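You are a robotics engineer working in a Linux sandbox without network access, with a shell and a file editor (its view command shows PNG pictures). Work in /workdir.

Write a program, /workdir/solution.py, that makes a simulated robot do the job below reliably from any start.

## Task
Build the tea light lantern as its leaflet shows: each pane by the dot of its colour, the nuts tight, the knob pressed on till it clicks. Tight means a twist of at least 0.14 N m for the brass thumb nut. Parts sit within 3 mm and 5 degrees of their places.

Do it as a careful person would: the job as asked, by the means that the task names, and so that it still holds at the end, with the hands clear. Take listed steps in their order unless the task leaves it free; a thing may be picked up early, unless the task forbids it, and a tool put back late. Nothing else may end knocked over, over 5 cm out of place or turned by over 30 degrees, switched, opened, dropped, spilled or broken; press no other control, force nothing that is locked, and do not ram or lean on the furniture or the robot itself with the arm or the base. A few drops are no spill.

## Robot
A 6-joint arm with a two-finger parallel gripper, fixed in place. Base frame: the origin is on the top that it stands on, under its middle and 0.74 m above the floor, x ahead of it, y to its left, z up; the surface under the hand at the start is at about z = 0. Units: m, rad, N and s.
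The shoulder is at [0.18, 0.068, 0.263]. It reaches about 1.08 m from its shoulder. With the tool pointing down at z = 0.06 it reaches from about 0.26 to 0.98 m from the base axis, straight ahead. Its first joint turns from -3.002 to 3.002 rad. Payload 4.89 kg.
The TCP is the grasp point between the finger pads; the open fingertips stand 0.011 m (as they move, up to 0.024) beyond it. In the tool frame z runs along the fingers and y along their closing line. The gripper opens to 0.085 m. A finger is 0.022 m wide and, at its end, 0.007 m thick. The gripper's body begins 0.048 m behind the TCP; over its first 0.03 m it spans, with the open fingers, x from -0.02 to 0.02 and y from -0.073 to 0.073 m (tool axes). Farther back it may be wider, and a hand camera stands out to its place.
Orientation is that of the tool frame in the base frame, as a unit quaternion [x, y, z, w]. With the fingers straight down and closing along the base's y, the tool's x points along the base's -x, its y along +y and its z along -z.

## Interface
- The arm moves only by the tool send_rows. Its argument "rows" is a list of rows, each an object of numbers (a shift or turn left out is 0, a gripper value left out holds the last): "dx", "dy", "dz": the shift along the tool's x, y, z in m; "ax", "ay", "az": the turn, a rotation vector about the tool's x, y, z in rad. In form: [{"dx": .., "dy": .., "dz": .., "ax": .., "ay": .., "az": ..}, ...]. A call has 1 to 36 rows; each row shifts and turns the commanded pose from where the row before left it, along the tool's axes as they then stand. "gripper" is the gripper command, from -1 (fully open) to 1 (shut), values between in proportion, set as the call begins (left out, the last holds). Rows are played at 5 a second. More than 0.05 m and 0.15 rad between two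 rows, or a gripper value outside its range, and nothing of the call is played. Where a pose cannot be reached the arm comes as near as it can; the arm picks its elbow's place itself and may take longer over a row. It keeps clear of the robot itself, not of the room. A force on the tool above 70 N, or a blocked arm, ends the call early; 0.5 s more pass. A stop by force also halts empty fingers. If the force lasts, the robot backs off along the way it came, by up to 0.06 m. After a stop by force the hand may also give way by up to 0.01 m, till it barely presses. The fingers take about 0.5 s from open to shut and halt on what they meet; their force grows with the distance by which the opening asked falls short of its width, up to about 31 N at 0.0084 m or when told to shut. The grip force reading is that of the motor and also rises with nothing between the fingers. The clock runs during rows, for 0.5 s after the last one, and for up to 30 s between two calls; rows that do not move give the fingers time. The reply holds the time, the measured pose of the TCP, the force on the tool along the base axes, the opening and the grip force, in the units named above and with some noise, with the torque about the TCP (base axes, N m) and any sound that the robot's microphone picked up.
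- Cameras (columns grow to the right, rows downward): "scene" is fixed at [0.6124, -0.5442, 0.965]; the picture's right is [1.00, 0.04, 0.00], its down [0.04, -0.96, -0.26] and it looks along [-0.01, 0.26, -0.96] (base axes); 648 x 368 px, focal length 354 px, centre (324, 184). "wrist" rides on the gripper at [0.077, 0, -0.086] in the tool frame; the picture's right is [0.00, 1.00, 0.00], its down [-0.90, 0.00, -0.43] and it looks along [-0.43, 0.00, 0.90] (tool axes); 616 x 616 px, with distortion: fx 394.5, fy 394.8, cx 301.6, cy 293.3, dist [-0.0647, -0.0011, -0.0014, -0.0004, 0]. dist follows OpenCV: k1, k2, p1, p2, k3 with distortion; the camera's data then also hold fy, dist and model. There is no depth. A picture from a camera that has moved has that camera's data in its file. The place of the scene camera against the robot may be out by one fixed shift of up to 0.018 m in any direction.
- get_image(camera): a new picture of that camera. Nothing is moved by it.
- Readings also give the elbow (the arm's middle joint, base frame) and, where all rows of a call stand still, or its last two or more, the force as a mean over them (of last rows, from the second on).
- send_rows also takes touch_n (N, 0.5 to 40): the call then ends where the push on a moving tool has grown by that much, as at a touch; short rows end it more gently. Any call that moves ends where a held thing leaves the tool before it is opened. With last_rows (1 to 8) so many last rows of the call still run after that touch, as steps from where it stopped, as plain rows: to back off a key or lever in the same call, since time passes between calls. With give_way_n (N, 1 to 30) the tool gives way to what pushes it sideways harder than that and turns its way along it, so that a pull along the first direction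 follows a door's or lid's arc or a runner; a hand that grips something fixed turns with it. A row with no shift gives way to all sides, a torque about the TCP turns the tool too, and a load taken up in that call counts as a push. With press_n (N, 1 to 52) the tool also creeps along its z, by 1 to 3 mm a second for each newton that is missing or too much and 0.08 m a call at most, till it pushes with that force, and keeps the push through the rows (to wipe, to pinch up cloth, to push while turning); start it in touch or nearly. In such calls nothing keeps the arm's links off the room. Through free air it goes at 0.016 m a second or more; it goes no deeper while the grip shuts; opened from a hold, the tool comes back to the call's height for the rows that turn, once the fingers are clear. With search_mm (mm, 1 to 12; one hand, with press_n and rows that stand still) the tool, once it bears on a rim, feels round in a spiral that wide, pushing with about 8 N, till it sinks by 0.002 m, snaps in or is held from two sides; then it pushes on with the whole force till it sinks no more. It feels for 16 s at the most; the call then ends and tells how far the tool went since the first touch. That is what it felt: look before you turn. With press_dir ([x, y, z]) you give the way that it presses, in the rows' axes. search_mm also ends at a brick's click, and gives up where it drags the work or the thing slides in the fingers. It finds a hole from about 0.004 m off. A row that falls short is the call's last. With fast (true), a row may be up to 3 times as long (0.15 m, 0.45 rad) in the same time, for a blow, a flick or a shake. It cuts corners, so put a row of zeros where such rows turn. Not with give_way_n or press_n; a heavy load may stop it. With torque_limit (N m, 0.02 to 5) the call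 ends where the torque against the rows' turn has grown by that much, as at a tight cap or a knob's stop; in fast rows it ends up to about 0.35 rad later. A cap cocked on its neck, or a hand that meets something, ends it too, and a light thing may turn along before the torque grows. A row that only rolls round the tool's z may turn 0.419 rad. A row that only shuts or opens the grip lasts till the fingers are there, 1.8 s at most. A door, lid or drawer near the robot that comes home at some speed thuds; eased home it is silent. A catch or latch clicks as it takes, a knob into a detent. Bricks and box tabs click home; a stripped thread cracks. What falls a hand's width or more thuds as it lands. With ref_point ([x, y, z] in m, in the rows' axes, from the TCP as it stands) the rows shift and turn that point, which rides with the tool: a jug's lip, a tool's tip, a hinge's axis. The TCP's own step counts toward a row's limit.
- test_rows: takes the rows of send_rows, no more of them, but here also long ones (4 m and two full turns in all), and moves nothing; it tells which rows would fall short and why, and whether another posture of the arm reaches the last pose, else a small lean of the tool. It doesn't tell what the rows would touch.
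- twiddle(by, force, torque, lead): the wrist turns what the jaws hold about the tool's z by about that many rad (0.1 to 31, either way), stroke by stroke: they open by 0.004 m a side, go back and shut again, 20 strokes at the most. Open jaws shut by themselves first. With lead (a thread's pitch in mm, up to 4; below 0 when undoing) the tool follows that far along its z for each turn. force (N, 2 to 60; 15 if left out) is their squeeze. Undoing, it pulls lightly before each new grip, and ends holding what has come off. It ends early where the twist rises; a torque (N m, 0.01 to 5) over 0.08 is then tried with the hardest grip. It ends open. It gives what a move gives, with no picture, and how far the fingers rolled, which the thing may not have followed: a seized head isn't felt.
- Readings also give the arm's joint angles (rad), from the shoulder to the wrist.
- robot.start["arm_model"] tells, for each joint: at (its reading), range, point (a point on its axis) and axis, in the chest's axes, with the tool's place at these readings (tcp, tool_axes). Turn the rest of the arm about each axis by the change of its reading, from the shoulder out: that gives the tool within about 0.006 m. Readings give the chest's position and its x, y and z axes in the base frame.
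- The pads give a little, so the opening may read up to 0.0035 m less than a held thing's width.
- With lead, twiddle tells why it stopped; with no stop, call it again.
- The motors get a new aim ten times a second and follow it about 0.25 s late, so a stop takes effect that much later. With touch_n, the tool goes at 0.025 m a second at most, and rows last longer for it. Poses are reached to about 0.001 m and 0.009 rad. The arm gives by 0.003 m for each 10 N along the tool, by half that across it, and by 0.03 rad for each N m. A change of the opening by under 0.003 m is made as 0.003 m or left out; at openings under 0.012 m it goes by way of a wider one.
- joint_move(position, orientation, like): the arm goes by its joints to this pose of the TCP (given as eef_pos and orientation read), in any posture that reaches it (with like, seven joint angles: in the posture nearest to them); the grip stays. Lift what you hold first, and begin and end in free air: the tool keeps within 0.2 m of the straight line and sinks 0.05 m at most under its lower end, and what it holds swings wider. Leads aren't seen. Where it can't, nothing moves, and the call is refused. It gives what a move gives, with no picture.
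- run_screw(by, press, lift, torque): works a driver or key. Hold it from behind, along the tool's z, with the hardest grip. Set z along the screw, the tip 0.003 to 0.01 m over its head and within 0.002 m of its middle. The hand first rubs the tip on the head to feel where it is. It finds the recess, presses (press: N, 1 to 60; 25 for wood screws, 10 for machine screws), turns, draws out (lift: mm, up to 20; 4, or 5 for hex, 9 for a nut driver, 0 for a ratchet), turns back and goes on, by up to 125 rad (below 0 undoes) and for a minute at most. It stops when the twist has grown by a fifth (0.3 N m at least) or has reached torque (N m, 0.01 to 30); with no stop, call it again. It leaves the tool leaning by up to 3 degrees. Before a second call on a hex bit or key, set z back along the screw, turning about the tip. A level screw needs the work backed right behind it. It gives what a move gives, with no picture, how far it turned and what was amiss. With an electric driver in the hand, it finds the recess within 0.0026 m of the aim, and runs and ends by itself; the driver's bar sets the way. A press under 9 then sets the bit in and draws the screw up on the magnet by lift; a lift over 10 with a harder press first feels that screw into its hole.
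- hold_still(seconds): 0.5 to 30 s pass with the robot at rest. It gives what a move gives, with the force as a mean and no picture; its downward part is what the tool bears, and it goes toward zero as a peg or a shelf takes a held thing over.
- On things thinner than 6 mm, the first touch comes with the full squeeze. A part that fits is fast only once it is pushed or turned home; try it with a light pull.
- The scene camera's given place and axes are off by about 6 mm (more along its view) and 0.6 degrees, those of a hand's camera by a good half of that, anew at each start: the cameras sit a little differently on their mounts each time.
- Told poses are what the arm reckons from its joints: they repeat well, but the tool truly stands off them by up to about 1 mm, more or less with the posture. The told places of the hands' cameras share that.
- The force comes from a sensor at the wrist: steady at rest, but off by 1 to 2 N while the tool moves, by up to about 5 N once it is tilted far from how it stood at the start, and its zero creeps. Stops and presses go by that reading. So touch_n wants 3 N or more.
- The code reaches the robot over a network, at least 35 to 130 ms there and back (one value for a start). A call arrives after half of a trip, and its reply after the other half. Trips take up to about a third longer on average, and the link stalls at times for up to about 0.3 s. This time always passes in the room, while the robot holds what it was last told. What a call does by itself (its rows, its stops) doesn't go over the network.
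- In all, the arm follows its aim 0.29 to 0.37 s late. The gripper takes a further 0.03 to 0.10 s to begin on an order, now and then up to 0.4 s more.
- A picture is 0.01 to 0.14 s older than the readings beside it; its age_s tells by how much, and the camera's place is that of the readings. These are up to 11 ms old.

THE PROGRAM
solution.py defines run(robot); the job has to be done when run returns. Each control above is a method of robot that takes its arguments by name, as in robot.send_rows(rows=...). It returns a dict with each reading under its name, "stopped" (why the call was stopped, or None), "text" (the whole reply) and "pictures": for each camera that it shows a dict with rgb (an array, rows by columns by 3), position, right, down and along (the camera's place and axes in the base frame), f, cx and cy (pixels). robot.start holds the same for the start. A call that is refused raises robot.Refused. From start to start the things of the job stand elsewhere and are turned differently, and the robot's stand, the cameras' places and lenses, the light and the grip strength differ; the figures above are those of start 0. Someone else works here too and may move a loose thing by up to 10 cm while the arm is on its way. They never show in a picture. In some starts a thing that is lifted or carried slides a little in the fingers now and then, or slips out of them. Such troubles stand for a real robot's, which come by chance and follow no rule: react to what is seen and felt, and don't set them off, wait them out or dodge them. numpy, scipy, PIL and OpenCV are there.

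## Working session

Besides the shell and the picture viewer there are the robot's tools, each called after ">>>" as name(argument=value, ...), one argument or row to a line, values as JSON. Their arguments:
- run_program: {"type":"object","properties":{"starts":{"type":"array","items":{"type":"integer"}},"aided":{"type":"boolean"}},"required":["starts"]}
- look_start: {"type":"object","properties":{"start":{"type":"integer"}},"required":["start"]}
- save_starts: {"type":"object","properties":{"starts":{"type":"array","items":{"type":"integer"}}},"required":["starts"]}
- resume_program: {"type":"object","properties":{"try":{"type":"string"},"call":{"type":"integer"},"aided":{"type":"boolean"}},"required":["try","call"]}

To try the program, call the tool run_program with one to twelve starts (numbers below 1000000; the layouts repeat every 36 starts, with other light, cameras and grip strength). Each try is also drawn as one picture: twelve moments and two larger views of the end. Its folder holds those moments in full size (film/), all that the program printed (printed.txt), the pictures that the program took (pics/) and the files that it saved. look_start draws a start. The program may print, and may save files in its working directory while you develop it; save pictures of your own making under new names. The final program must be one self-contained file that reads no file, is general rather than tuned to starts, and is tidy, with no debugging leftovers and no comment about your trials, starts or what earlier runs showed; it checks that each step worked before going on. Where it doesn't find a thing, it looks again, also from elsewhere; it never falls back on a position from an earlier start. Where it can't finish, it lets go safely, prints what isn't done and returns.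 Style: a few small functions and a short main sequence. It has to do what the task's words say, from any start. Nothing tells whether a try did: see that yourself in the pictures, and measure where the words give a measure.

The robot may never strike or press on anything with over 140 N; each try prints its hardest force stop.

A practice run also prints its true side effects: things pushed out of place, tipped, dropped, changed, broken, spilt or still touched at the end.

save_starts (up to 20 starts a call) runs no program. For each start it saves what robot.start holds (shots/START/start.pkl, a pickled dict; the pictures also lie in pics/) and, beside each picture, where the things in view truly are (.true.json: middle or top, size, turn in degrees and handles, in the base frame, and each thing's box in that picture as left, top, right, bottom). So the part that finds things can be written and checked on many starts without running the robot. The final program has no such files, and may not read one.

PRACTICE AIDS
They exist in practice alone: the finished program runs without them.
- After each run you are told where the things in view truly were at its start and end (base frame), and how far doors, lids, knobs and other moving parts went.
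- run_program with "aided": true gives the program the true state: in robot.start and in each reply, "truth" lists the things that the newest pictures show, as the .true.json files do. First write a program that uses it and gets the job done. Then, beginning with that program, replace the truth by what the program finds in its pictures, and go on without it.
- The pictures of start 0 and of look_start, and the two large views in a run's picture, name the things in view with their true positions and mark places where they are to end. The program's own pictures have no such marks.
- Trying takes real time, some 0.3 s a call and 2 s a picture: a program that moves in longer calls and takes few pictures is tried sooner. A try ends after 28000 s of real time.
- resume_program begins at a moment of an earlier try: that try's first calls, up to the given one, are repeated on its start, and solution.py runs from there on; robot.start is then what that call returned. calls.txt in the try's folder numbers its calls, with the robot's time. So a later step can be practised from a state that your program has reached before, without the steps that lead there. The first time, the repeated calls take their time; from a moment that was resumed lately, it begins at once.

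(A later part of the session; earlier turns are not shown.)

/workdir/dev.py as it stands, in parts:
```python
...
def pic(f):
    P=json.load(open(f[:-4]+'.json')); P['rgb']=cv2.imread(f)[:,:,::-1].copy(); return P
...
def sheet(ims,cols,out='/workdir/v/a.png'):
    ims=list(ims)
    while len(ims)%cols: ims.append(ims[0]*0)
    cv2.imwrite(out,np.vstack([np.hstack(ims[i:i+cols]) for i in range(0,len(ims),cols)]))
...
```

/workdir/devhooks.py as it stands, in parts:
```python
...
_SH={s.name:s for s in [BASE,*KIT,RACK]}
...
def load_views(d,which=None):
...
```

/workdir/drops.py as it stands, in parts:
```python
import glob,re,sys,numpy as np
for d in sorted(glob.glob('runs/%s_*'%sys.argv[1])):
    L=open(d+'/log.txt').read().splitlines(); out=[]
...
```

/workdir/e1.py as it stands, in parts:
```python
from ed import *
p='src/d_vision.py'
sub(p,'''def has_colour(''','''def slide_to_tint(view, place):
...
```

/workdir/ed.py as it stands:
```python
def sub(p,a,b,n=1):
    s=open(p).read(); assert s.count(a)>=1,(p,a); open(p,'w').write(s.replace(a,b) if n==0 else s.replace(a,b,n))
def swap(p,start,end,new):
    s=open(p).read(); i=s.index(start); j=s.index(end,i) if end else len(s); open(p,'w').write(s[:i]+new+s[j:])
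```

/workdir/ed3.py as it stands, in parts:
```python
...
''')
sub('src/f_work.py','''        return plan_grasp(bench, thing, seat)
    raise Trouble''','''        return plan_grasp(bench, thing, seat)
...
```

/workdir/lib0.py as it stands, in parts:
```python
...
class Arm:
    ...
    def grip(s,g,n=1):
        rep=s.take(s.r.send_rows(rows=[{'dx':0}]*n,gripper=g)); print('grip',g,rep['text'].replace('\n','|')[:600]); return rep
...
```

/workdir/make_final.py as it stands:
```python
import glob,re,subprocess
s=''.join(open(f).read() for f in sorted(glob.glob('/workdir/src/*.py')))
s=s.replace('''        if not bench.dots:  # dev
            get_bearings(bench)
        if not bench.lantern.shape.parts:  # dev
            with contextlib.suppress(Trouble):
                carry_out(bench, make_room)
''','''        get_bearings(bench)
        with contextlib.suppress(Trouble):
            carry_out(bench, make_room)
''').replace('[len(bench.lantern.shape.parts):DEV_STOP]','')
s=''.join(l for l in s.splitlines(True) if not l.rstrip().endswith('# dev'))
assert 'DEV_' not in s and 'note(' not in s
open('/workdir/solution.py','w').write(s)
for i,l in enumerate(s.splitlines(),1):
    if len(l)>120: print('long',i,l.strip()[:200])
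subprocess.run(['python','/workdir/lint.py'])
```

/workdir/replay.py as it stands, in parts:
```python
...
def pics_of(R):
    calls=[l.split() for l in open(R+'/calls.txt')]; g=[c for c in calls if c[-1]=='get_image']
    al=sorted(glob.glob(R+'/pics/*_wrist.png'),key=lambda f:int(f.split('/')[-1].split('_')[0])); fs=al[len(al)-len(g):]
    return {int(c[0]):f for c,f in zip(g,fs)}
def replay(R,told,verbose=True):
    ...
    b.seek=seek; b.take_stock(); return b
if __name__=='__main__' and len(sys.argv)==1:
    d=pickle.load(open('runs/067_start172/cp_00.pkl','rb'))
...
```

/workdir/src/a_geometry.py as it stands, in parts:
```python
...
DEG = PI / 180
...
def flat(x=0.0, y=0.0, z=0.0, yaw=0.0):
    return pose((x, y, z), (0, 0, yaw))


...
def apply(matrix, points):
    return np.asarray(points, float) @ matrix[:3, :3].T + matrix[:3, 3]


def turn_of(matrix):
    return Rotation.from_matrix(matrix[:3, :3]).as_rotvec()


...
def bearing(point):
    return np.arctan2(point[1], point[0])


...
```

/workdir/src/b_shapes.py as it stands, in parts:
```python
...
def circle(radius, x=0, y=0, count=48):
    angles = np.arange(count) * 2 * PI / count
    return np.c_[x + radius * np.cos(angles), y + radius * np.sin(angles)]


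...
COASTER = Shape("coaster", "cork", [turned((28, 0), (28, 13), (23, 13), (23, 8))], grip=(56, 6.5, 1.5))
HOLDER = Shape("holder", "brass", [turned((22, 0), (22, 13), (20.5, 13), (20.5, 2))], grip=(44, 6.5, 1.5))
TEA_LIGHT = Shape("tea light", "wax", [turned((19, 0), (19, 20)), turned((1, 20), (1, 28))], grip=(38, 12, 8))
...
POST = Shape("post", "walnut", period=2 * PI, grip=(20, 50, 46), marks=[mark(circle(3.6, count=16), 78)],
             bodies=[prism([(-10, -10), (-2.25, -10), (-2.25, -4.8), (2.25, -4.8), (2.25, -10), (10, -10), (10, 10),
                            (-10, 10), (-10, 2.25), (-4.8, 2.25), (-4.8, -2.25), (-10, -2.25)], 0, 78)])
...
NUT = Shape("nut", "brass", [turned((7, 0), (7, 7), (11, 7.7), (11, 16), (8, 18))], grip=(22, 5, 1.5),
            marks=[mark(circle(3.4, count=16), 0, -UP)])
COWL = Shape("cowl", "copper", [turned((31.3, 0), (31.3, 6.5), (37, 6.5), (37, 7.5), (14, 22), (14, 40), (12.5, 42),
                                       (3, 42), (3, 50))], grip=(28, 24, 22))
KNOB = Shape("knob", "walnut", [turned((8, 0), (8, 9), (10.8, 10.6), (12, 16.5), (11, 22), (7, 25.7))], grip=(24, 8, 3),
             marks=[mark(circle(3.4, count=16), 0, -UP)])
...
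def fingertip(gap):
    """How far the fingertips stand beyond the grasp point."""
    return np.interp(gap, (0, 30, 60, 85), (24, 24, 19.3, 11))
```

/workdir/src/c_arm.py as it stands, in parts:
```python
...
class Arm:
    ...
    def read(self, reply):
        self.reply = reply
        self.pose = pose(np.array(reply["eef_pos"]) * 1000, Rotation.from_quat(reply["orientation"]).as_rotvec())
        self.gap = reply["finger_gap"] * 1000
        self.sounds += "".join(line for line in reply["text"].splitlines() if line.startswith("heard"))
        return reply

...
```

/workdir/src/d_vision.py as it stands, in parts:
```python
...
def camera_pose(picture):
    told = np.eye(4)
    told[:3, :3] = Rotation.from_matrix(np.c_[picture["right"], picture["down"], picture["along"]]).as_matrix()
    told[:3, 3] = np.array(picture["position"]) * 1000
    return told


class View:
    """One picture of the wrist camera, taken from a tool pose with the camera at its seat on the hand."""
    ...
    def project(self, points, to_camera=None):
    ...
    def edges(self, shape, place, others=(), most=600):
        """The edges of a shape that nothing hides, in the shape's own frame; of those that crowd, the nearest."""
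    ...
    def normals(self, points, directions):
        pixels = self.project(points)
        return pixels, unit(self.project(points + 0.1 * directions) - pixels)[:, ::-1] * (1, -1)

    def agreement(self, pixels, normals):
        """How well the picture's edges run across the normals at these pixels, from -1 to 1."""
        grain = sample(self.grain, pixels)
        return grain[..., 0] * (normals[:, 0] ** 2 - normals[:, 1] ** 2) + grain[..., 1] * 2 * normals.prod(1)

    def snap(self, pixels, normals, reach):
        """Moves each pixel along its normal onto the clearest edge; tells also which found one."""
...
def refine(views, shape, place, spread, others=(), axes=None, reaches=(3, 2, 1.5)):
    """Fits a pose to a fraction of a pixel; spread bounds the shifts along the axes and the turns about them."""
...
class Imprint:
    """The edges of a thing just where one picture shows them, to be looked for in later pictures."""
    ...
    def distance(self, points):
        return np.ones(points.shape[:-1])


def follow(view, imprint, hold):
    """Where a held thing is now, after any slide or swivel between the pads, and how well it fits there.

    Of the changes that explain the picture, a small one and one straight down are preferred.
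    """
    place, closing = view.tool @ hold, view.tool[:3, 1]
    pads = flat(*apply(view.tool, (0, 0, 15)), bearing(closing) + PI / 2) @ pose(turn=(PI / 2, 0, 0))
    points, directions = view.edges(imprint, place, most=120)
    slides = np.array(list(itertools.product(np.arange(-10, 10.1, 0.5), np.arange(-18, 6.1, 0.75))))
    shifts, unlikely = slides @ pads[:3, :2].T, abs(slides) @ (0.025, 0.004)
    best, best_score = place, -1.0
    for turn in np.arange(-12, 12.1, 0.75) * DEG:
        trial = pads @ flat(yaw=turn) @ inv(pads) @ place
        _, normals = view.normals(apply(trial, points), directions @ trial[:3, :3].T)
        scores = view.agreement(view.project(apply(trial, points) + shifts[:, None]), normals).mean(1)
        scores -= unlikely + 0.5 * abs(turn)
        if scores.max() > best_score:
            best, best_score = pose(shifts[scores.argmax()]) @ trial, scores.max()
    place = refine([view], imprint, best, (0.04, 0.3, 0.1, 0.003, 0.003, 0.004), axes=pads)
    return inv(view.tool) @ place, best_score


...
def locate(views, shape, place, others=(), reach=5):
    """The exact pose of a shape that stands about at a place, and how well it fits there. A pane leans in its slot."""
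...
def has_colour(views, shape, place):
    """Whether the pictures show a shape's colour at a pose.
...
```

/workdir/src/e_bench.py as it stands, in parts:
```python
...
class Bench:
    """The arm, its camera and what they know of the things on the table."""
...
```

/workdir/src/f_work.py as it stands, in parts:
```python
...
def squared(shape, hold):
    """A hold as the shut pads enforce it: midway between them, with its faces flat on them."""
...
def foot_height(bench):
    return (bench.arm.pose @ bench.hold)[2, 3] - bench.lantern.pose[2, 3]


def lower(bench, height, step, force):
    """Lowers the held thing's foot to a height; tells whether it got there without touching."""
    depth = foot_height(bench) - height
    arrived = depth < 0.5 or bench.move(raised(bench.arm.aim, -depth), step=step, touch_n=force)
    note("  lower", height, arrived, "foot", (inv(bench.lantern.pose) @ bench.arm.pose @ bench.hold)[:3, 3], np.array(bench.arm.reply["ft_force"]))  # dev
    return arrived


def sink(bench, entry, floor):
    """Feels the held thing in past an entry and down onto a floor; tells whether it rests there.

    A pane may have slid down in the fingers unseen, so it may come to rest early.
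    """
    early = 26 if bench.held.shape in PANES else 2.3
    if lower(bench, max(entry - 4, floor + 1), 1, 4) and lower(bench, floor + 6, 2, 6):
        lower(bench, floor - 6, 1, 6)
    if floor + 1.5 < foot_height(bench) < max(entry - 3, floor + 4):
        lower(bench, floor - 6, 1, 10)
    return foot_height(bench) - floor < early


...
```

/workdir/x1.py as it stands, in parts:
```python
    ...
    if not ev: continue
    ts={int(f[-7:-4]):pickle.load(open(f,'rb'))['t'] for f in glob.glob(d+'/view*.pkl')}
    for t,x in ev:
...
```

>>> run_program(
  starts=[165,169,173],
)

```text
start 165: the program ran to its end; ended at 533 s after 346 calls; force stops 0; side effects: none; picture: runs/068_start165/film.png
truly, at the start (base frame, m): slate lantern base middle [0.589, -0.195, 0.056], turned 51.0 degrees; cork coaster middle [0.243, -0.07, 0.007], turned 62.0 degrees; tea light holder middle [0.371, -0.059, 0.007], turned 149.0 degrees; white tea light middle [0.58, -0.03, 0.014], turned -35.0 degrees; grooved post middle [0.393, -0.295, 0.039], turned -52.0 degrees; grooved post middle [0.473, -0.302, 0.039], turned 56.0 degrees; grooved post middle [0.448, -0.045, 0.039], turned -60.0 degrees; grooved post middle [0.405, 0.099, 0.039], turned -41.0 degrees; red pane middle [0.849, -0.335, 0.042], turned -35.0 degrees; yellow pane middle [0.801, -0.404, 0.042], turned -35.0 degrees; green pane middle [0.872, -0.303, 0.042], turned -35.0 degrees; blue pane middle [0.824, -0.371, 0.042], turned -35.0 degrees; top frame middle [0.508, 0.051, 0.017], turned -45.0 degrees; copper vent cowl middle [0.668, -0.072, 0.025], turned -57.0 degrees; brass thumb nut middle [0.672, -0.393, 0.009], turned -37.0 degrees; brass thumb nut middle [0.584,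 -0.356, 0.009], turned 23.0 degrees
truly, at the end (base frame, m): slate lantern base middle [0.589, -0.195, 0.056], turned 51.0 degrees; cork coaster middle [0.589, -0.196, 0.023], turned 30.0 degrees; tea light holder middle [0.588, -0.196, 0.032], turned 94.0 degrees; white tea light middle [0.588, -0.195, 0.042], turned -59.0 degrees; grooved post middle [0.595, -0.264, 0.056], turned -130.0 degrees; grooved post middle [0.522, -0.202, 0.056], turned 140.0 degrees; grooved post middle [0.583, -0.128, 0.056], turned 51.0 degrees; grooved post middle [0.656, -0.189, 0.056], turned -40.0 degrees; red pane middle [0.849, -0.335, 0.042], turned -35.0 degrees; yellow pane middle [0.801, -0.404, 0.042], turned -35.0 degrees; green pane middle [0.872, -0.303, 0.042], turned -35.0 degrees; blue pane middle [0.824, -0.371, 0.042], turned -35.0 degrees; top frame middle [0.508, 0.051, 0.017], turned -45.0 degrees; copper vent cowl middle [0.668, -0.072, 0.025], turned -57.0 degrees; brass thumb nut middle [0.672, -0.393, 0.009], turned -37.0 degrees; brass thumb nut middle [0.584, -0.356, 0.009], turned 23.0 degrees
Trying again: the coaster has gone from its place.
Trying again: the post has slid in the fingers.
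The lantern is built.

start 169: the program ran to its end; ended at 474 s after 321 calls; force stops 0; side effects: none; picture: runs/068_start169/film.png
truly, at the start (base frame, m): slate lantern base middle [0.625, -0.243, 0.056], turned -48.0 degrees; cork coaster middle [0.494, -0.341, 0.007], turned -138.0 degrees; tea light holder middle [0.36, -0.35, 0.007], turned -52.0 degrees; white tea light middle [0.705, -0.158, 0.014], turned -114.0 degrees; grooved post middle [0.422, -0.13, 0.039], turned 157.0 degrees; grooved post middle [0.7, -0.075, 0.039], turned -25.0 degrees; grooved post middle [0.465, 0.072, 0.039], turned 97.0 degrees; grooved post middle [0.495, -0.128, 0.039], turned -47.0 degrees; red pane middle [0.802, -0.463, 0.042], turned -49.0 degrees; yellow pane middle [0.738, -0.517, 0.042], turned -49.0 degrees; green pane middle [0.832, -0.437, 0.042], turned -49.0 degrees; blue pane middle [0.769, -0.491, 0.042], turned -49.0 degrees; top frame middle [0.562, 0.001, 0.017], turned -36.0 degrees; copper vent cowl middle [0.934, -0.345, 0.025], turned 52.0 degrees; brass thumb nut middle [0.557, -0.457, 0.009], turned 121.0 degrees; brass thumb nut middle [0.59, -0.382, 0.009], turned 148.0 degrees
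truly, at the end (base frame, m): slate lantern base middle [0.625, -0.243, 0.056], turned -48.0 degrees; cork coaster middle [0.625, -0.243, 0.023], turned -141.0 degrees; tea light holder middle [0.625, -0.243, 0.032], turned -25.0 degrees; white tea light middle [0.624, -0.242, 0.042], turned 151.0 degrees; grooved post middle [0.557, -0.24, 0.056], turned 132.0 degrees; grooved post middle [0.628, -0.176, 0.056], turned 42.0 degrees; grooved post middle [0.693, -0.246, 0.056], turned -48.0 degrees; grooved post middle [0.622, -0.311, 0.056], turned -138.0 degrees; red pane middle [0.802, -0.463, 0.042], turned -49.0 degrees; yellow pane middle [0.738, -0.517, 0.042], turned -49.0 degrees; green pane middle [0.832, -0.437, 0.042], turned -49.0 degrees; blue pane middle [0.769, -0.491, 0.042], turned -49.0 degrees; top frame middle [0.562, 0.001, 0.017], turned -36.0 degrees; copper vent cowl middle [0.391, -0.24, 0.025], turned 50.0 degrees; brass thumb nut middle [0.557, -0.457, 0.009], turned 121.0 degrees; brass thumb nut middle [0.59, -0.382, 0.009], turned 148.0 degrees
Trying again: the post met something over the lantern.
The lantern is built.

start 173: the program ran to its end; ended at 488 s after 336 calls; force stops 0; side effects: none; picture: runs/068_start173/film.png
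truly, at the start (base frame, m): slate lantern base middle [0.626, -0.345, 0.056], turned -43.0 degrees; cork coaster middle [0.392, -0.255, 0.007], turned 129.0 degrees; tea light holder middle [0.509, -0.267, 0.007], turned -157.0 degrees; white tea light middle [0.579, -0.134, 0.014], turned -100.0 degrees; grooved post middle [0.339, -0.142, 0.039], turned 3.0 degrees; grooved post middle [0.566, -0.498, 0.039], turned 168.0 degrees; grooved post middle [0.703, -0.16, 0.039], turned -179.0 degrees; grooved post middle [0.471, -0.214, 0.039], turned 106.0 degrees; red pane middle [0.835, -0.516, 0.042], turned -44.0 degrees; yellow pane middle [0.777, -0.577, 0.042], turned -44.0 degrees; green pane middle [0.862, -0.487, 0.042], turned -44.0 degrees; blue pane middle [0.805, -0.548, 0.042], turned -44.0 degrees; top frame middle [0.446, -0.107, 0.017], turned -47.0 degrees; copper vent cowl middle [0.754, -0.243, 0.025], turned -105.0 degrees; brass thumb nut middle [0.696, -0.496, 0.009], turned -48.0 degrees; brass thumb nut middle [0.861, -0.352, 0.009], turned -147.0 degrees
truly, at the end (base frame, m): slate lantern base middle [0.626, -0.345, 0.056], turned -43.0 degrees; cork coaster middle [0.627, -0.345, 0.023], turned 101.0 degrees; tea light holder middle [0.626, -0.344, 0.032], turned -110.0 degrees; white tea light middle [0.626, -0.344, 0.042], turned -98.0 degrees; grooved post middle [0.694, -0.343, 0.056], turned -43.0 degrees; grooved post middle [0.558, -0.347, 0.056], turned 137.0 degrees; grooved post middle [0.624, -0.277, 0.056], turned 47.0 degrees; grooved post middle [0.628, -0.413, 0.056], turned -133.0 degrees; red pane middle [0.835, -0.516, 0.042], turned -44.0 degrees; yellow pane middle [0.777, -0.577, 0.042], turned -44.0 degrees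; green pane middle [0.862, -0.487, 0.042], turned -44.0 degrees; blue pane middle [0.805, -0.548, 0.042], turned -44.0 degrees; top frame middle [0.446, -0.107, 0.017], turned -47.0 degrees; copper vent cowl middle [0.754, -0.243, 0.025], turned -105.0 degrees; brass thumb nut middle [0.696, -0.496, 0.009], turned -48.0 degrees; brass thumb nut middle [0.861, -0.352, 0.009], turned -147.0 degrees
Trying again: the nut has gone from its place.
The lantern is built.
```

```bash
cd /workdir && python make_final.py; for s in 165 169 173; do echo == $s; grep -h "TROUBLE\|SLID\|  hold \[\|CHECKP\| seat \[.*(" runs/068_start$s/log.txt | cut -c1-110; done
```

```text
unused []
== 165
  25 seat [0.31 2.72 -0.12] [-0.58 7.12 7.99] [588.9 -196.5 -0.76] 50.44 (0.62 0.67 0.65 0.65 0.69)
  88 CHECKPOINT 0 real 57.31 cpu 13.34 MB 275
 124 TROUBLE the coaster has gone from its place
 181   hold [0.02 -0.03 0.53] [0.15 0.07 0.01] 0.67 gap 55.80
 189   hold [0.55 0.00 -0.13] [0.06 0.29 0.00] 0.77 gap 55.80
 209 CHECKPOINT 1 real 162.31 cpu 51.69 MB 275
 231   hold [0.01 0.01 0.02] [0.02 0.02 0.01] 0.74 gap 44.10
 239   hold [-0.07 0.01 0.02] [0.01 -0.38 0.02] 0.78 gap 44.10
 262 CHECKPOINT 2 real 196.05 cpu 53.33 MB 275
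 281   hold [-0.34 -0.02 1.58] [0.05 0.59 0.01] 0.78 gap 37.40
 288   hold [0.02 -0.02 0.01] [-0.04 -0.08 -0.00] 0.88 gap 37.40
 302 CHECKPOINT 3 real 225.07 cpu 54.86 MB 275
 323   hold [-1.16 -0.02 0.35] [-0.02 -0.65 0.09] 0.83 gap 19.90
 326   hold [-0.07 0.00 -0.03] [-0.02 -0.06 0.04] 0.85 gap 19.90
 348 CHECKPOINT 4 real 260.71 cpu 56.25 MB 275
 370   hold [-1.95 0.02 0.83] [-0.05 -0.93 -0.03] 0.70 gap 19.90
 370   SLID
 370 TROUBLE the post has slid in the fingers
 407   hold [-0.03 -0.03 -0.03] [0.01 -0.02 0.01] 0.74 gap 19.90
 410   hold [-0.14 -0.04 -0.08] [0.05 -0.14 -0.02] 0.70 gap 19.90
 432 CHECKPOINT 5 real 329.29 cpu 59.31 MB 275
 454   hold [-0.23 0.01 -0.04] [0.02 -0.20 -0.03] 0.88 gap 19.90
 457   hold [-0.01 0.04 -0.01] [-0.03 0.00 -0.05] 0.87 gap 19.90
 480 CHECKPOINT 6 real 382.18 cpu 60.89 MB 275
 506   hold [-0.08 0.07 -0.05] [-0.05 -0.07 -0.05] 0.91 gap 19.90
 509   hold [-0.07 0.06 0.03] [-0.04 -0.07 -0.02] 0.89 gap 19.90
 530 CHECKPOINT 7 real 438.88 cpu 62.50 MB 275
== 169
  22 seat [0.79 -1.62 2.10] [7.03 1.38 15.1] [625.6 -243.8 0.44] 41.75 (0.67 0.67 0.67 0.66 0.67)
 124 CHECKPOINT 0 real 112.62 cpu 45.10 MB 299
 141   hold [0.03 0.03 -0.05] [-0.03 0.17 -0.01] 0.75 gap 56.00
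 149   hold [0.01 0.03 -0.04] [-0.08 0.04 -0.00] 0.87 gap 56.00
 169 CHECKPOINT 1 real 145.48 cpu 46.90 MB 299
 188   hold [0.04 0.02 -0.02] [-0.01 0.11 -0.00] 0.76 gap 43.60
 195   hold [0.01 0.01 -0.02] [0.02 -0.03 -0.01] 0.77 gap 43.60
 215 CHECKPOINT 2 real 177.83 cpu 48.77 MB 299
 235   hold [-0.48 0.02 1.47] [-0.07 0.15 0.01] 0.78 gap 37.60
 242   hold [-0.06 0.00 0.07] [-0.03 -0.21 -0.01] 0.87 gap 37.60
 252 CHECKPOINT 3 real 204.03 cpu 50.32 MB 299
 272   hold [-0.11 0.03 0.02] [-0.01 -0.11 0.02] 0.88 gap 20.00
 276   hold [-0.11 0.06 0.03] [-0.03 -0.11 -0.02] 0.85 gap 20.00
 296 CHECKPOINT 4 real 240.90 cpu 51.80 MB 299
 321   hold [4.22 -0.83 18.1] [0.53 -0.27 -0.07] 0.31 gap 20.00
 324 TROUBLE the post met something over the lantern
 354   hold [-0.03 -0.13 -0.03] [0.11 -0.02 0.00] 0.82 gap 20.00
 357   hold [0.03 -0.02 -0.03] [0.02 0.03 -0.00] 0.80 gap 20.00
 378 CHECKPOINT 5 real 315.71 cpu 54.68 MB 299
 397   hold [-0.08 0.03 0.03] [-0.02 -0.07 0.04] 0.89 gap 20.00
 400   hold [-0.02 0.00 0.02] [0.02 -0.01 0.03] 0.85 gap 20.00
 423 CHECKPOINT 6 real 357.18 cpu 56.29 MB 299
 448   hold [-0.09 -0.01 -0.00] [0.06 -0.08 0.05] 0.75 gap 20.00
 451   hold [-0.40 0.02 0.52] [-0.00 0.09 0.01] 0.75 gap 20.00
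 471 CHECKPOINT 7 real 397.71 cpu 57.65 MB 299
== 173
  25 seat [3.80 -1.19 -0.69] [-1.99 3.90 -0.24] [626.4 -344.7 0.60] 46.61 (0.65 0.68 0.69 0.68 0.72)
  63 TROUBLE the nut has gone from its place
 171 CHECKPOINT 0 real 124.68 cpu 29.65 MB 274
 190   hold [0.12 0.00 -0.12] [-0.00 0.50 0.01] 0.68 gap 55.70
 198   hold [0.04 0.00 -0.05] [-0.03 0.10 0.01] 0.78 gap 55.70
 219 CHECKPOINT 1 real 159.97 cpu 31.39 MB 274
 238   hold [0.01 0.00 0.03] [-0.00 0.02 -0.02] 0.77 gap 44.50
 246   hold [0.01 0.01 -0.01] [-0.03 -0.10 -0.01] 0.80 gap 44.50
 266 CHECKPOINT 2 real 192.43 cpu 33.07 MB 274
 285   hold [0.03 -0.00 0.01] [0.13 0.02 0.01] 0.81 gap 37.10
 292   hold [-0.03 0.01 0.09] [0.04 -0.24 0.00] 0.89 gap 37.10
 304 CHECKPOINT 3 real 221.05 cpu 34.67 MB 274
 324   hold [0.01 -0.03 -0.01] [0.05 0.02 -0.02] 0.84 gap 19.80
 328   hold [-0.08 -0.02 -0.05] [0.02 -0.07 -0.04] 0.82 gap 19.80
 348 CHECKPOINT 4 real 258.31 cpu 35.95 MB 274
 366   hold [-0.09 -0.00 -0.02] [0.01 -0.08 -0.02] 0.92 gap 19.80
 369   hold [-0.09 0.02 -0.03] [-0.02 -0.08 -0.04] 0.89 gap 19.80
 393 CHECKPOINT 5 real 296.84 cpu 37.35 MB 274
 414   hold [0.88 0.35 -0.72] [-0.37 1.82 0.08] 0.73 gap 19.80
 417   hold [0.77 0.31 -0.72] [-0.35 1.71 0.07] 0.72 gap 19.80
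 438 CHECKPOINT 6 real 346.33 cpu 38.74 MB 274
 461   hold [-0.02 -0.04 -0.00] [0.05 -0.02 0.05] 0.74 gap 19.80
 465   hold [-0.01 -0.11 0.02] [0.11 -0.02 0.05] 0.73 gap 19.80
 485 CHECKPOINT 7 real 384.82 cpu 40.21 MB 274
```

```bash
cd /workdir && nproc && cat > e50.py <<'E'
exec(open('dev.py').read())
from multiprocessing import Pool
def exact(view,imp,place):
    p,d=view.edges(imp,place); px,n=view.normals(apply(place,p),d@place[:3,:3].T)
    s,f=view.snap(px,n,2.5)
    return (f*np.exp(-0.5*(norm(s-px,axis=1)/0.6)**2)).mean()
def job(d):
    cv2.setNumThreads(1)
    out=[]
    ps=sorted(glob.glob(d+'/view*.pkl')); ms=[pickle.load(open(p,'rb')) for p in ps]
    for k in range(len(ms)-1):
        if not ms[k]['held'] and ms[k+1]['held'] and 'pane' not in ms[k+1]['held'] and ms[k]['gap']<70:
            try: a,b=load_views(d,[k+1,k+2])
            except Exception as e: continue
            sh=_SH[ms[k+1]['held']]; hold=ms[k+1]['hold']
            imp=Imprint(a,sh,a.tool@hold)
            if len(imp.points)<5: continue
            h,s=follow(b,imp,hold)
            slide=b.tool[:3,:3]@(h-hold)[:3,3]
            out.append((d,k+1,sh.name,norm(slide[:2]),slide[2],turn_of(h@inv(hold))[1]/DEG,s,exact(b,imp,b.tool@hold),exact(b,imp,b.tool@h)))
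    return out
if __name__=='__main__':
    ds=[d for d in sorted(glob.glob('runs/0*')) if glob.glob(d+'/view001.pkl') and int(d[5:8])>=30]
    print(len(ds))
    with Pool(6) as p: R=sum(p.map(job,ds,1),[])
    pickle.dump(R,open('follow.pkl','wb')); print(len(R))
E
export OMP_NUM_THREADS=1 OPENBLAS_NUM_THREADS=1; time python e50.py; python - <<'E'
import pickle,numpy as np
R=pickle.load(open('/workdir/follow.pkl','rb'))
S=[r for r in R if r[6]>.42 and (r[3]>1.3 or abs(r[4])>2)]
print(len(S))
for r in sorted(S,key=lambda r:r[8]-r[7]): print(r[0][5:],r[1],r[2],' '.join('%.2f'%x for x in r[3:]))
E
```

```text
2
53
26
1
068_start165 49 post 1.95 -0.83 -0.93 0.70 0.64 0.68
real	0m7.865s
user	0m10.709s
sys	0m0.659s
```

```bash
cd /workdir && for b in 051 054 055 062 066; do ls runs/${b}_*/pics 2>/dev/null | grep -c png; done; df -h . | tail -1; cat > e51.py <<'E'
import sys; sys.argv.append('x')
exec(open('replay.py').read())
from multiprocessing import Pool
TOLD=pickle.load(open('runs/067_start172/cp_00.pkl','rb'))['told_seat']
for r in ('063_start159','068_start165','068_start169'): print(inv(TOLD)@pickle.load(open('runs/%s/cp_00.pkl'%r,'rb'))['told_seat'])
E
python e51.py; cat runs/066_start165/pics/000_wrist.json | head -c 900; ls runs/066_start165/pics | head -5
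```

```text
0
1729
1723
1822
1776
/dev/vda        252G  6.1G   76G   8% /
[[ 1.   -0.   -0.    0.1 ]
 [ 0.    1.    0.    0.13]
 [ 0.   -0.    1.   -0.05]
 [ 0.    0.    0.    1.  ]]
[[ 1.   -0.   -0.    0.03]
 [ 0.    1.    0.   -0.04]
 [ 0.   -0.    1.   -0.02]
 [ 0.    0.    0.    1.  ]]
[[ 1.   -0.    0.    0.03]
 [ 0.    1.    0.    0.18]
 [-0.   -0.    1.    0.08]
 [ 0.    0.    0.    1.  ]]
{"position": [0.1527, -0.4873, 0.4154], "right": [-0.004, 1.0, -0.0023], "down": [0.9037, 0.0046, 0.428], "along": [0.428, -0.0004, -0.9037], "f": 394.5, "cx": 301.6, "cy": 293.3, "fy": 394.8, "dist": [-0.0647, -0.0011, -0.0014, -0.0004, 0], "model": "radial", "age_s": 0.044}000_scene.json
000_scene.png
000_wrist.json
000_wrist.png
003_wrist.json
```

```bash
cd /workdir && cat > e51.py <<'E'
import sys; sys.argv.append('x')
exec(open('replay.py').read())
from multiprocessing import Pool
TOLD=pickle.load(open('runs/067_start172/cp_00.pkl','rb'))['told_seat']
Bench.take_stock=lambda s:None
def job(R):
    cv2.setNumThreads(1); out=[]
    try: b=replay(R,TOLD,False)
    except Exception as e: print(R,e); return []
    F=pics_of(R); cs=list(F); pos=[np.array(json.load(open(F[c][:-4]+'.json'))['position']) for c in cs]
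    for i in range(8,len(cs)-3):
        if cs[i+1]-cs[i]<=3 and norm(pos[i]-pos[i+1])<.002 and cs[i+2]-cs[i+1]<=8:
            def V(k,gap):
                P=pic(F[cs[k]]); return View(P,camera_pose(P)@inv(TOLD),b.seat,gap,b.wood)
            fits=[]
            for sh in (COASTER,HOLDER,TEA_LIGHT,POST,NUT,COWL,KNOB):
                v=V(i+1,sh.grip[0]); tip=apply(v.tool,(0,0,fingertip(sh.grip[0])))
                if abs(tip[2]-sh.grip[1])>2.5: continue
                p,s=locate([v],sh,flat(*tip[:2],0,bearing(v.tool[:3,1])),(),2)
                if has_colour([v],sh,p): fits.append((s,sh,p,v))
            if not fits: continue
            s,sh,p,v=max(fits,key=lambda f:f[0])
            if s<.3: continue
            hold=squared(sh,inv(v.tool)@p)
            for k in (i+2,i+3):
                if k==i+3 and cs[k]-cs[k-1]>3: break
                out.append(dict(run=R,a=F[cs[i+1]],b=F[cs[k]],c=cs[k],name=sh.name,hold=hold,seat=b.seat,wood=b.wood))
    return out
with Pool(2) as p: R=sum(p.map(job,[d for n in ('054','055','062','066') for d in sorted(glob.glob('runs/%s_*'%n))],1),[])
pickle.dump((TOLD,R),open('pairs.pkl','wb')); print(len(R))
E
cat > e52.py <<'E'
exec(open('dev.py').read())
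from multiprocessing import Pool
TOLD,R=pickle.load(open('pairs.pkl','rb'))
def exact(view,imp,place):
    p,d=view.edges(imp,place); px,n=view.normals(apply(place,p),d@place[:3,:3].T)
    s,f=view.snap(px,n,2.5)
    return (f*np.exp(-0.5*(norm(s-px,axis=1)/0.6)**2)).mean()
def views(r):
    sh=_SH[r['name']]
    return [View(P,camera_pose(P)@inv(TOLD),r['seat'],sh.grip[0],r['wood']) for P in (pic(r['a']),pic(r['b']))]
def job(r):
    cv2.setNumThreads(1); sh=_SH[r['name']]; hold=r['hold']; a,b=views(r)
    imp=Imprint(a,sh,a.tool@hold); h,s=follow(b,imp,hold); slide=b.tool[:3,:3]@(h-hold)[:3,3]
    return dict(r,h=h,s=s,xy=norm(slide[:2]),z=slide[2],turn=turn_of(h@inv(hold))[1]/DEG,e0=exact(b,imp,b.tool@hold),e1=exact(b,imp,b.tool@h))
if __name__=='__main__' and len(sys.argv)==1:
    with Pool(2) as p: pickle.dump(p.map(job,R,8),open('follow.pkl','wb'))
E
export OMP_NUM_THREADS=1 OPENBLAS_NUM_THREADS=1; time python e51.py; time python e52.py; python - <<'E'
import pickle,numpy as np,collections
R=pickle.load(open('/workdir/follow.pkl','rb'))
print(collections.Counter(r['name'] for r in R))
S=[(i,r) for i,r in enumerate(R) if r['s']<.42 or (r['xy']>1.3 or abs(r['z'])>2)]
for i,r in sorted(S,key=lambda r:r[1]['e1']-r[1]['e0']): print(i,r['run'][-3:],r['c'],r['name'],' '.join('%.2f'%r[k] for k in 'xy z turn s e0 e1'.split()))
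E
```

```text
1219
Counter({'post': 414, 'nut': 372, 'coaster': 99, 'holder': 96, 'cowl': 94, 'knob': 90, 'tea light': 54})
246 138 796 nut 1.52 1.13 2.13 0.56 0.71 0.48
322 141 647 nut 1.35 1.25 1.42 0.60 0.80 0.66
1103 171 606 nut 1.55 1.80 0.29 0.60 0.71 0.60
662 154 561 nut 1.53 1.88 0.29 0.56 0.71 0.60
1104 171 609 nut 1.71 1.86 0.92 0.60 0.66 0.61
1154 173 702 nut 0.00 -2.08 -0.01 -0.01 0.25 0.22
770 160 78 nut 0.03 4.78 -0.11 -0.05 0.26 0.23
400 144 617 nut 0.49 0.83 -0.03 0.42 0.75 0.75
217 137 692 nut 1.70 1.97 0.87 0.59 0.73 0.74
1 129 105 coaster 0.86 -17.88 -0.25 0.01 0.13 0.17
269 139 568 nut 1.49 2.09 0.03 0.59 0.53 0.57
0 129 102 coaster 0.01 -1.49 -0.04 -0.03 0.11 0.17
551 150 820 nut 0.02 -1.74 -0.01 -0.07 0.05 0.14
199 137 106 coaster 0.20 -10.13 -0.08 0.25 0.08 0.19
566 151 202 post 1.59 -0.39 1.54 0.89 0.69 0.80
552 150 823 nut 2.51 5.29 0.03 0.21 0.14 0.25
1155 173 705 nut 0.07 -1.62 -0.00 0.01 0.12 0.24
1209 175 515 nut 0.03 -2.26 0.01 0.67 0.42 0.61
771 160 81 nut 0.08 -10.65 0.14 0.13 0.12 0.32
237 138 350 post 1.78 -0.15 1.73 0.79 0.49 0.72
923 164 697 knob 1.48 0.09 0.07 0.55 0.15 0.40
910 164 253 post 1.53 -1.04 -1.46 0.86 0.57 0.83
1040 169 218 post 1.84 -0.88 -1.78 0.86 0.58 0.84
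60 131 248 post 3.51 -18.61 1.45 0.39 0.21 0.48
266 139 321 post 0.14 -17.80 -0.27 0.67 0.37 0.65
291 140 252 post 2.33 -7.99 1.73 0.57 0.22 0.51
1013 168 150 post 1.86 -18.05 0.45 0.54 0.28 0.59
1018 168 276 post 3.98 -0.94 -3.38 0.83 0.46 0.79
580 158 312 post 1.93 -16.30 1.76 0.62 0.27 0.59
210 137 343 post 13.05 -17.45 6.86 0.25 0.14 0.47
514 149 206 post 0.59 -14.04 2.31 0.71 0.30 0.66
655 154 215 post 3.36 0.11 3.26 0.75 0.42 0.78
259 139 210 post 1.32 -0.19 1.77 0.77 0.42 0.79
318 141 546 nut 0.36 -2.22 -1.39 0.60 0.20 0.58
1046 169 333 post 0.91 -16.75 0.11 0.50 0.27 0.67
179 136 281 post 3.86 -0.98 -3.69 0.85 0.40 0.83
1178 174 303 post 2.74 -1.22 2.22 0.75 0.33 0.76
319 141 549 nut 0.35 -2.26 -1.38 0.65 0.24 0.68
579 158 284 post 2.10 -0.96 2.51 0.83 0.40 0.85
1041 169 244 post 2.67 0.05 3.06 0.77 0.38 0.83
258 139 184 post 3.99 -0.91 3.88 0.76 0.24 0.70
1135 173 100 coaster 0.12 5.22 -1.14 0.70 0.23 0.74
1147 173 351 post 1.81 0.66 1.75 0.76 0.31 0.85
1136 173 103 coaster 0.23 5.27 -1.40 0.79 0.16 0.78
8 129 265 post 6.74 -15.13 7.45 0.58 0.19 0.82
670 154 699 cowl 0.23 -3.08 -0.41 0.87 0.23 0.90
671 154 702 cowl 0.11 -3.14 -0.17 0.89 0.21 0.90
427 145 636 cowl 0.19 -4.38 -0.29 0.90 0.14 0.90
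426 145 633 cowl 0.24 -4.38 -0.34 0.90 0.15 0.91
real	3m25.997s
user	6m22.891s
sys	0m4.406s

real	3m6.720s
user	5m54.555s
sys	0m8.516s
```

```bash
cd /workdir && python - <<'E'
import pickle,numpy as np,collections
R=pickle.load(open('/workdir/follow.pkl','rb'))
for i,r in enumerate(R):
    if r['run'][-3:]=='165' and r['name']=='post': print(i,r['run'][-3:],r['c'],r['name'],' '.join('%.2f'%r[k] for k in 'xy z turn s e0 e1'.split()),r['hold'][:3,3].round(1))
print([ (i,r['run'][-3:],r['name'],round(r['xy'],2),round(r['z'],2),round(r['turn'],2),round(r['e1']-r['e0'],2)) for i,r in enumerate(R) if r['e1']-r['e0']>.1 and r['s']>.42 and r['xy']<1.3 and abs(r['z'])<2].__str__().replace('np.float64',''))
E
sed -n 288,304p runs/066_start165/calls.txt | tr '\n' ';'; echo; sed -n 469,484p runs/066_start165/calls.txt | tr '\n' ';'; echo; sed -n 439,449p runs/066_start165/calls.txt | tr '\n' ';'; grep -A12 "^ 457\|^ 509" runs/068_start165/log.txt | grep "lower\|miss\|lantern" | cut -c1-120
```

```text
929 165 196 post 0.08 0.01 -0.05 0.88 0.80 0.81 [ 0.1  0.  73.9]
930 165 199 post 0.10 0.02 -0.08 0.89 0.83 0.84 [ 0.1  0.  73.9]
931 165 226 post 0.12 -0.01 0.01 0.75 0.76 0.79 [ 0.2 -0.  74.2]
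932 165 254 post 0.11 -0.03 -0.01 0.73 0.81 0.83 [ 1.2 -0.  74. ]
933 165 257 post 0.11 -0.03 0.04 0.74 0.77 0.78 [ 1.2 -0.  74. ]
934 165 285 post 0.07 0.01 -0.05 0.90 0.78 0.78 [ 1.  0. 74.]
935 165 288 post 0.07 0.00 0.01 0.91 0.81 0.81 [ 1.  0. 74.]
936 165 325 post 0.16 -0.02 -0.14 0.87 0.73 0.76 [ 0.   0.  74.2]
937 165 353 post 0.10 0.04 -0.09 0.87 0.80 0.82 [ 0.2 -0.  74.3]
938 165 379 post 0.29 0.11 -0.28 0.87 0.79 0.79 [ 0.3  0.  74.3]
939 165 382 post 0.28 0.04 -0.25 0.87 0.78 0.79 [ 0.3  0.  74.3]
940 165 409 post 0.10 0.01 -0.08 0.87 0.77 0.78 [ 1.2 -0.  74.7]
941 165 436 post 0.14 0.02 -0.12 0.85 0.79 0.81 [ 0.6 -0.  74.2]
942 165 439 post 0.45 -0.55 0.04 0.88 0.79 0.83 [ 0.6 -0.  74.2]
943 165 466 post 0.33 0.10 -0.32 0.90 0.91 0.87 [ 0.2 -0.  74.2]
944 165 469 post 0.10 -0.04 -0.09 0.91 0.90 0.91 [ 0.2 -0.  74.2]
945 165 503 post 0.21 0.05 -0.21 0.87 0.85 0.86 [ 0.5  0.  74.1]
946 165 506 post 0.06 -0.03 -0.04 0.89 0.84 0.86 [ 0.5  0.  74.1]
[(2, '129', 'coaster', (0.76), (-0.03), (-1.03), (0.61)), (3, '129', 'coaster', (0.69), (-0.09), (-1.35), (0.66)), (173, '136', 'coaster', (0.1), (-0.21), (0.33), (0.19)), (174, '136', 'coaster', (0.06), (-0.22), (0.15), (0.17)), (334, '142', 'tea light', (0.31), (-1.35), (0.71), (0.16)), (420, '145', 'nut', (0.88), (-0.59), (-3.64), (0.19)), (421, '145', 'nut', (0.87), (-0.58), (-3.64), (0.22)), (510, '149', 'tea light', (0.5), (-1.42), (0.09), (0.16)), (696, '155', 'knob', (0.05), (0.35), (0.16), (0.2)), (697, '155', 'knob', (0.07), (0.35), (0.16), (0.21)), (764, '159', 'nut', (0.17), (0.09), (-0.69), (0.1)), (801, '161', 'tea light', (0.05), (0.22), (-1.31), (0.14)), (826, '162', 'tea light', (0.31), (-1.3), (0.67), (0.18)), (852, '163', 'tea light', (0.06), (-1.04), (0.15), (0.13)), (898, '164', 'coaster', (0.03),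 (-0.31), (0.15), (0.14)), (924, '164', 'knob', (0.98), (0.78), (0.07), (0.24)), (985, '167', 'tea light', (0.28), (-1.43), (0.77), (0.12)), (1194, '175', 'coaster', (0.02), (-0.47), (0.38), (0.25)), (1210, '175', 'nut', (0.51), (-1.57), (0.03), (0.34))]
288 442.7 s get_image;289 444.2 s send_rows;290 446.8 s send_rows;291 451.8 s send_rows;292 459.8 s send_rows;293 464.6 s send_rows;294 468.0 s send_rows;295 469.0 s test_rows;296 469.2 s test_rows;297 473.0 s send_rows;298 476.4 s send_rows;299 477.5 s send_rows;300 478.5 s send_rows;301 479.5 s send_rows;302 482.1 s send_rows;303 484.6 s send_rows;304 485.9 s send_rows;
469 715.2 s get_image;470 716.6 s send_rows;471 717.6 s send_rows;472 720.3 s send_rows;473 725.1 s send_rows;474 733.1 s send_rows;475 738.0 s send_rows;476 741.5 s send_rows;477 742.5 s test_rows;478 742.7 s test_rows;479 746.3 s send_rows;480 749.8 s send_rows;481 750.8 s send_rows;482 753.5 s send_rows;483 756.1 s send_rows;484 757.4 s send_rows;
439 664.5 s get_image;440 666.0 s send_rows;441 667.0 s send_rows;442 668.0 s send_rows;443 670.7 s send_rows;444 678.9 s send_rows;445 684.7 s send_rows;446 685.9 s send_rows;447 687.4 s send_rows;448 688.8 s send_rows;449 689.0 s get_image; 457   lantern [-0.12 -0.01 0.00] 0.02 0.58
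 459   miss [-0.28 0.00 -0.25] 0
 462   lower 108 True foot [-47.4 -47.8 108.7] [1.30 -0.20 0.30]
 472   lower 23.00 True foot [-46.8 -47.4 22.7] [2.40 3.00 2.20]
 474   lower 11.00 False foot [-47.0 -47.4 19.7] [0.90 -0.60 0.30]
 476   lower 11.00 False foot [-47.3 -47.4 17.1] [1.10 -0.50 1.30]
 509   lantern [0.04 0.17 0.00] -0.04 0.60
 510   miss [0.32 0.09 1.49] 0
 513   lower 108 True foot [48.1 -47.8 108.0] [1.20 1.40 1.50]
 523   lower 23.00 True foot [48.1 -47.3 22.8] [1.50 3.30 2.70]
 526   lower 11.00 False foot [48.0 -47.1 17.2] [1.50 -0.10 1.70]
```

```bash
cd /workdir && cat > e53.py <<'E'
import sys; sys.argv.append('x')
exec(open('e52.py').read())
a,b=load_views('runs/068_start165',[49,50]); hold=b.meta['hold']; print(hold)
imp=Imprint(a,POST,a.tool@hold); h,s=follow(b,imp,hold)
def ov(v,h):
    im=(255*(v.rgb[250:450,235:375,::-1]/255.)**.6).astype(np.uint8); im=cv2.resize(im,None,fx=3.5,fy=3.5,interpolation=cv2.INTER_CUBIC)
    for q in (v.project(apply(v.tool@h,v.edges(imp,v.tool@h)[0]))-(235,250)+.5)*3.5-.5: cv2.circle(im,tuple(np.round(q*16).astype(int).tolist()),20,(255,255,0),-1,cv2.LINE_AA,4)
    return im
sheet([ov(a,hold),ov(b,hold),ov(b,h)],3)
for hh in (hold,h):
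    p,d=b.edges(imp,b.tool@hold,most=120); t=b.tool@hh; print(len(p),b.agreement(*b.normals(apply(t,p),d@t[:3,:3].T)).mean())
E
python e53.py
```

```text
[[-0.    1.    0.    0.22]
 [ 1.    0.    0.   -0.  ]
 [ 0.    0.   -1.   73.77]
 [ 0.    0.    0.    1.  ]]
51 0.6888013008952191
51 0.7379139478131567
```

View /workdir/v/a.png

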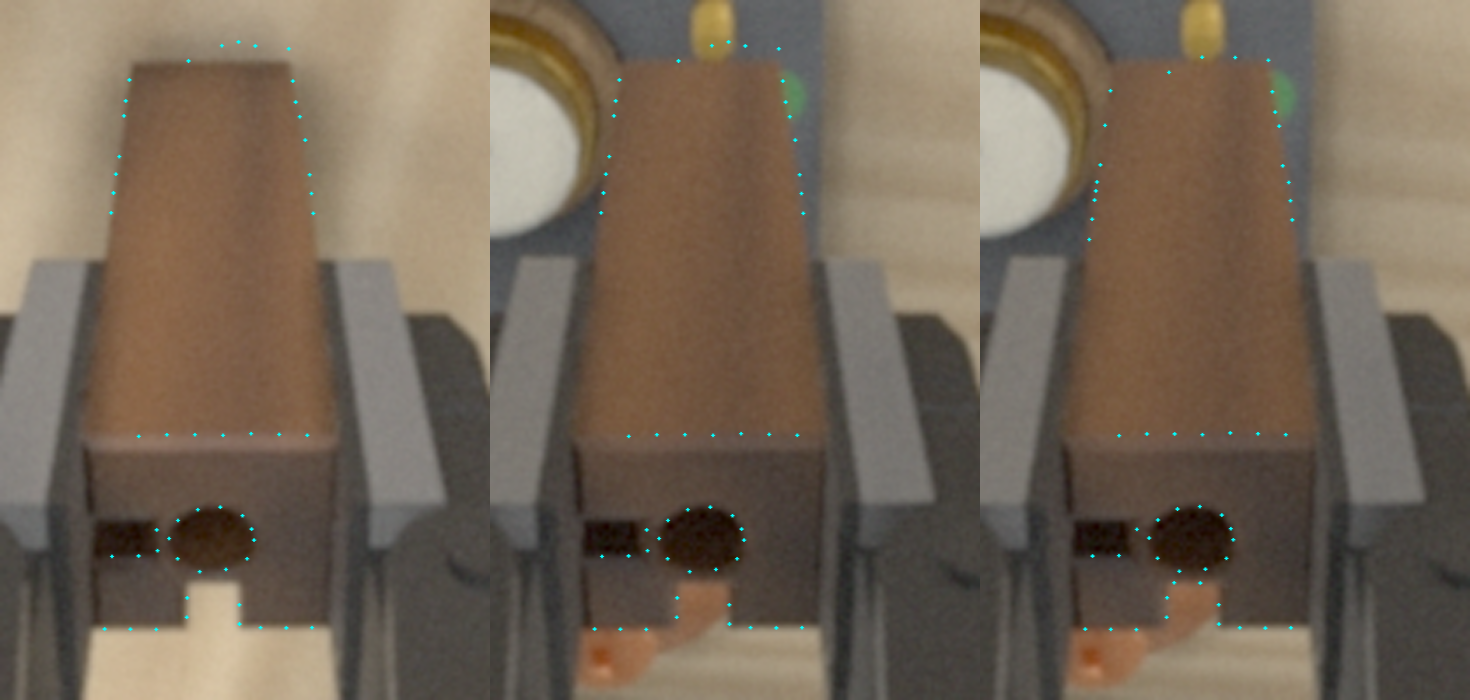

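```bash
cd /workdir && cat > ed4.py <<'E'
from ed import *
p='src/d_vision.py'
sub(p,'''        return np.ones(points.shape[:-1])

''','''        return np.ones(points.shape[:-1])

    def exactness(self, view, place):
        """About the share of the edges that a picture shows to within a fraction of a pixel."""
        points, directions = view.edges(self, place)
        pixels, normals = view.normals(apply(place, points), directions @ place[:3, :3].T)
        snapped, found = view.snap(pixels, normals, 2.5)
        return found @ np.exp(-0.5 * (norm(snapped - pixels, axis=1) / 0.6) ** 2) / max(1, len(points))

''')
sub(p,'''    Of the changes that explain the picture, a small one and one straight down are preferred.
''','''    Of the changes that explain the picture, none at all, a small one and one straight down are preferred.
''')
sub(p,'''    place = refine([view], imprint, best, (0.04, 0.3, 0.1, 0.003, 0.003, 0.004), axes=pads)
    return inv(view.tool) @ place, best_score
''','''    best = refine([view], imprint, best, (0.04, 0.3, 0.1, 0.003, 0.003, 0.004), axes=pads)
    moved = imprint.exactness(view, best) > imprint.exactness(view, place) + 0.12
    return inv(view.tool) @ best if moved else hold, best_score
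''')
sub('src/f_work.py','''    if floor + 1.5 < foot_height(bench) < max(entry - 3, floor + 4):
        lower(bench, floor - 6, 1, 10)
''','''    worth_a_push = max(entry - 3, floor + 4)
    while floor + 1.5 < foot_height(bench) < worth_a_push:
        worth_a_push = foot_height(bench) - 3
        lower(bench, floor - 6, 1, 10)
''')
E
python ed4.py; python e53.py; cp follow.pkl follow0.pkl; export OMP_NUM_THREADS=1 OPENBLAS_NUM_THREADS=1; python e52.py; python - <<'E'
import pickle,numpy as np,collections
R=pickle.load(open('/workdir/follow.pkl','rb')); R0=pickle.load(open('/workdir/follow0.pkl','rb'))
f=lambda r:r['s']>.42 and (r['xy']>1.3 or abs(r['z'])>2)
print(sum(map(f,R0)),sum(map(f,R)),[(r['run'][-3:],r['name']) for r,q in zip(R0,R) if f(r)!=f(q)])
E
python - <<'E'
import os; os.chdir('/workdir')
exec(open('dev.py').read())
a,b=load_views('runs/068_start165',[49,50]); hold=b.meta['hold']; imp=Imprint(a,POST,a.tool@hold)
print(imp.exactness(b,b.tool@flat(900,900)@hold))
E
```

```text
[[-0.    1.    0.    0.22]
 [ 1.    0.    0.   -0.  ]
 [ 0.    0.   -1.   73.77]
 [ 0.    0.    0.    1.  ]]
51 0.6888013008952191
51 0.6888013008952191
37 29 [('137', 'nut'), ('138', 'nut'), ('139', 'nut'), ('141', 'nut'), ('151', 'post'), ('154', 'nut'), ('171', 'nut'), ('171', 'nut')]
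0.0
```

```bash
cd /workdir && python make_final.py && mkdir -p old/v69 && cp src/*.py old/v69/ && cp solution.py old/solution_v69.py && wc -l solution.py
```

```text
unused []
1792 solution.py
```

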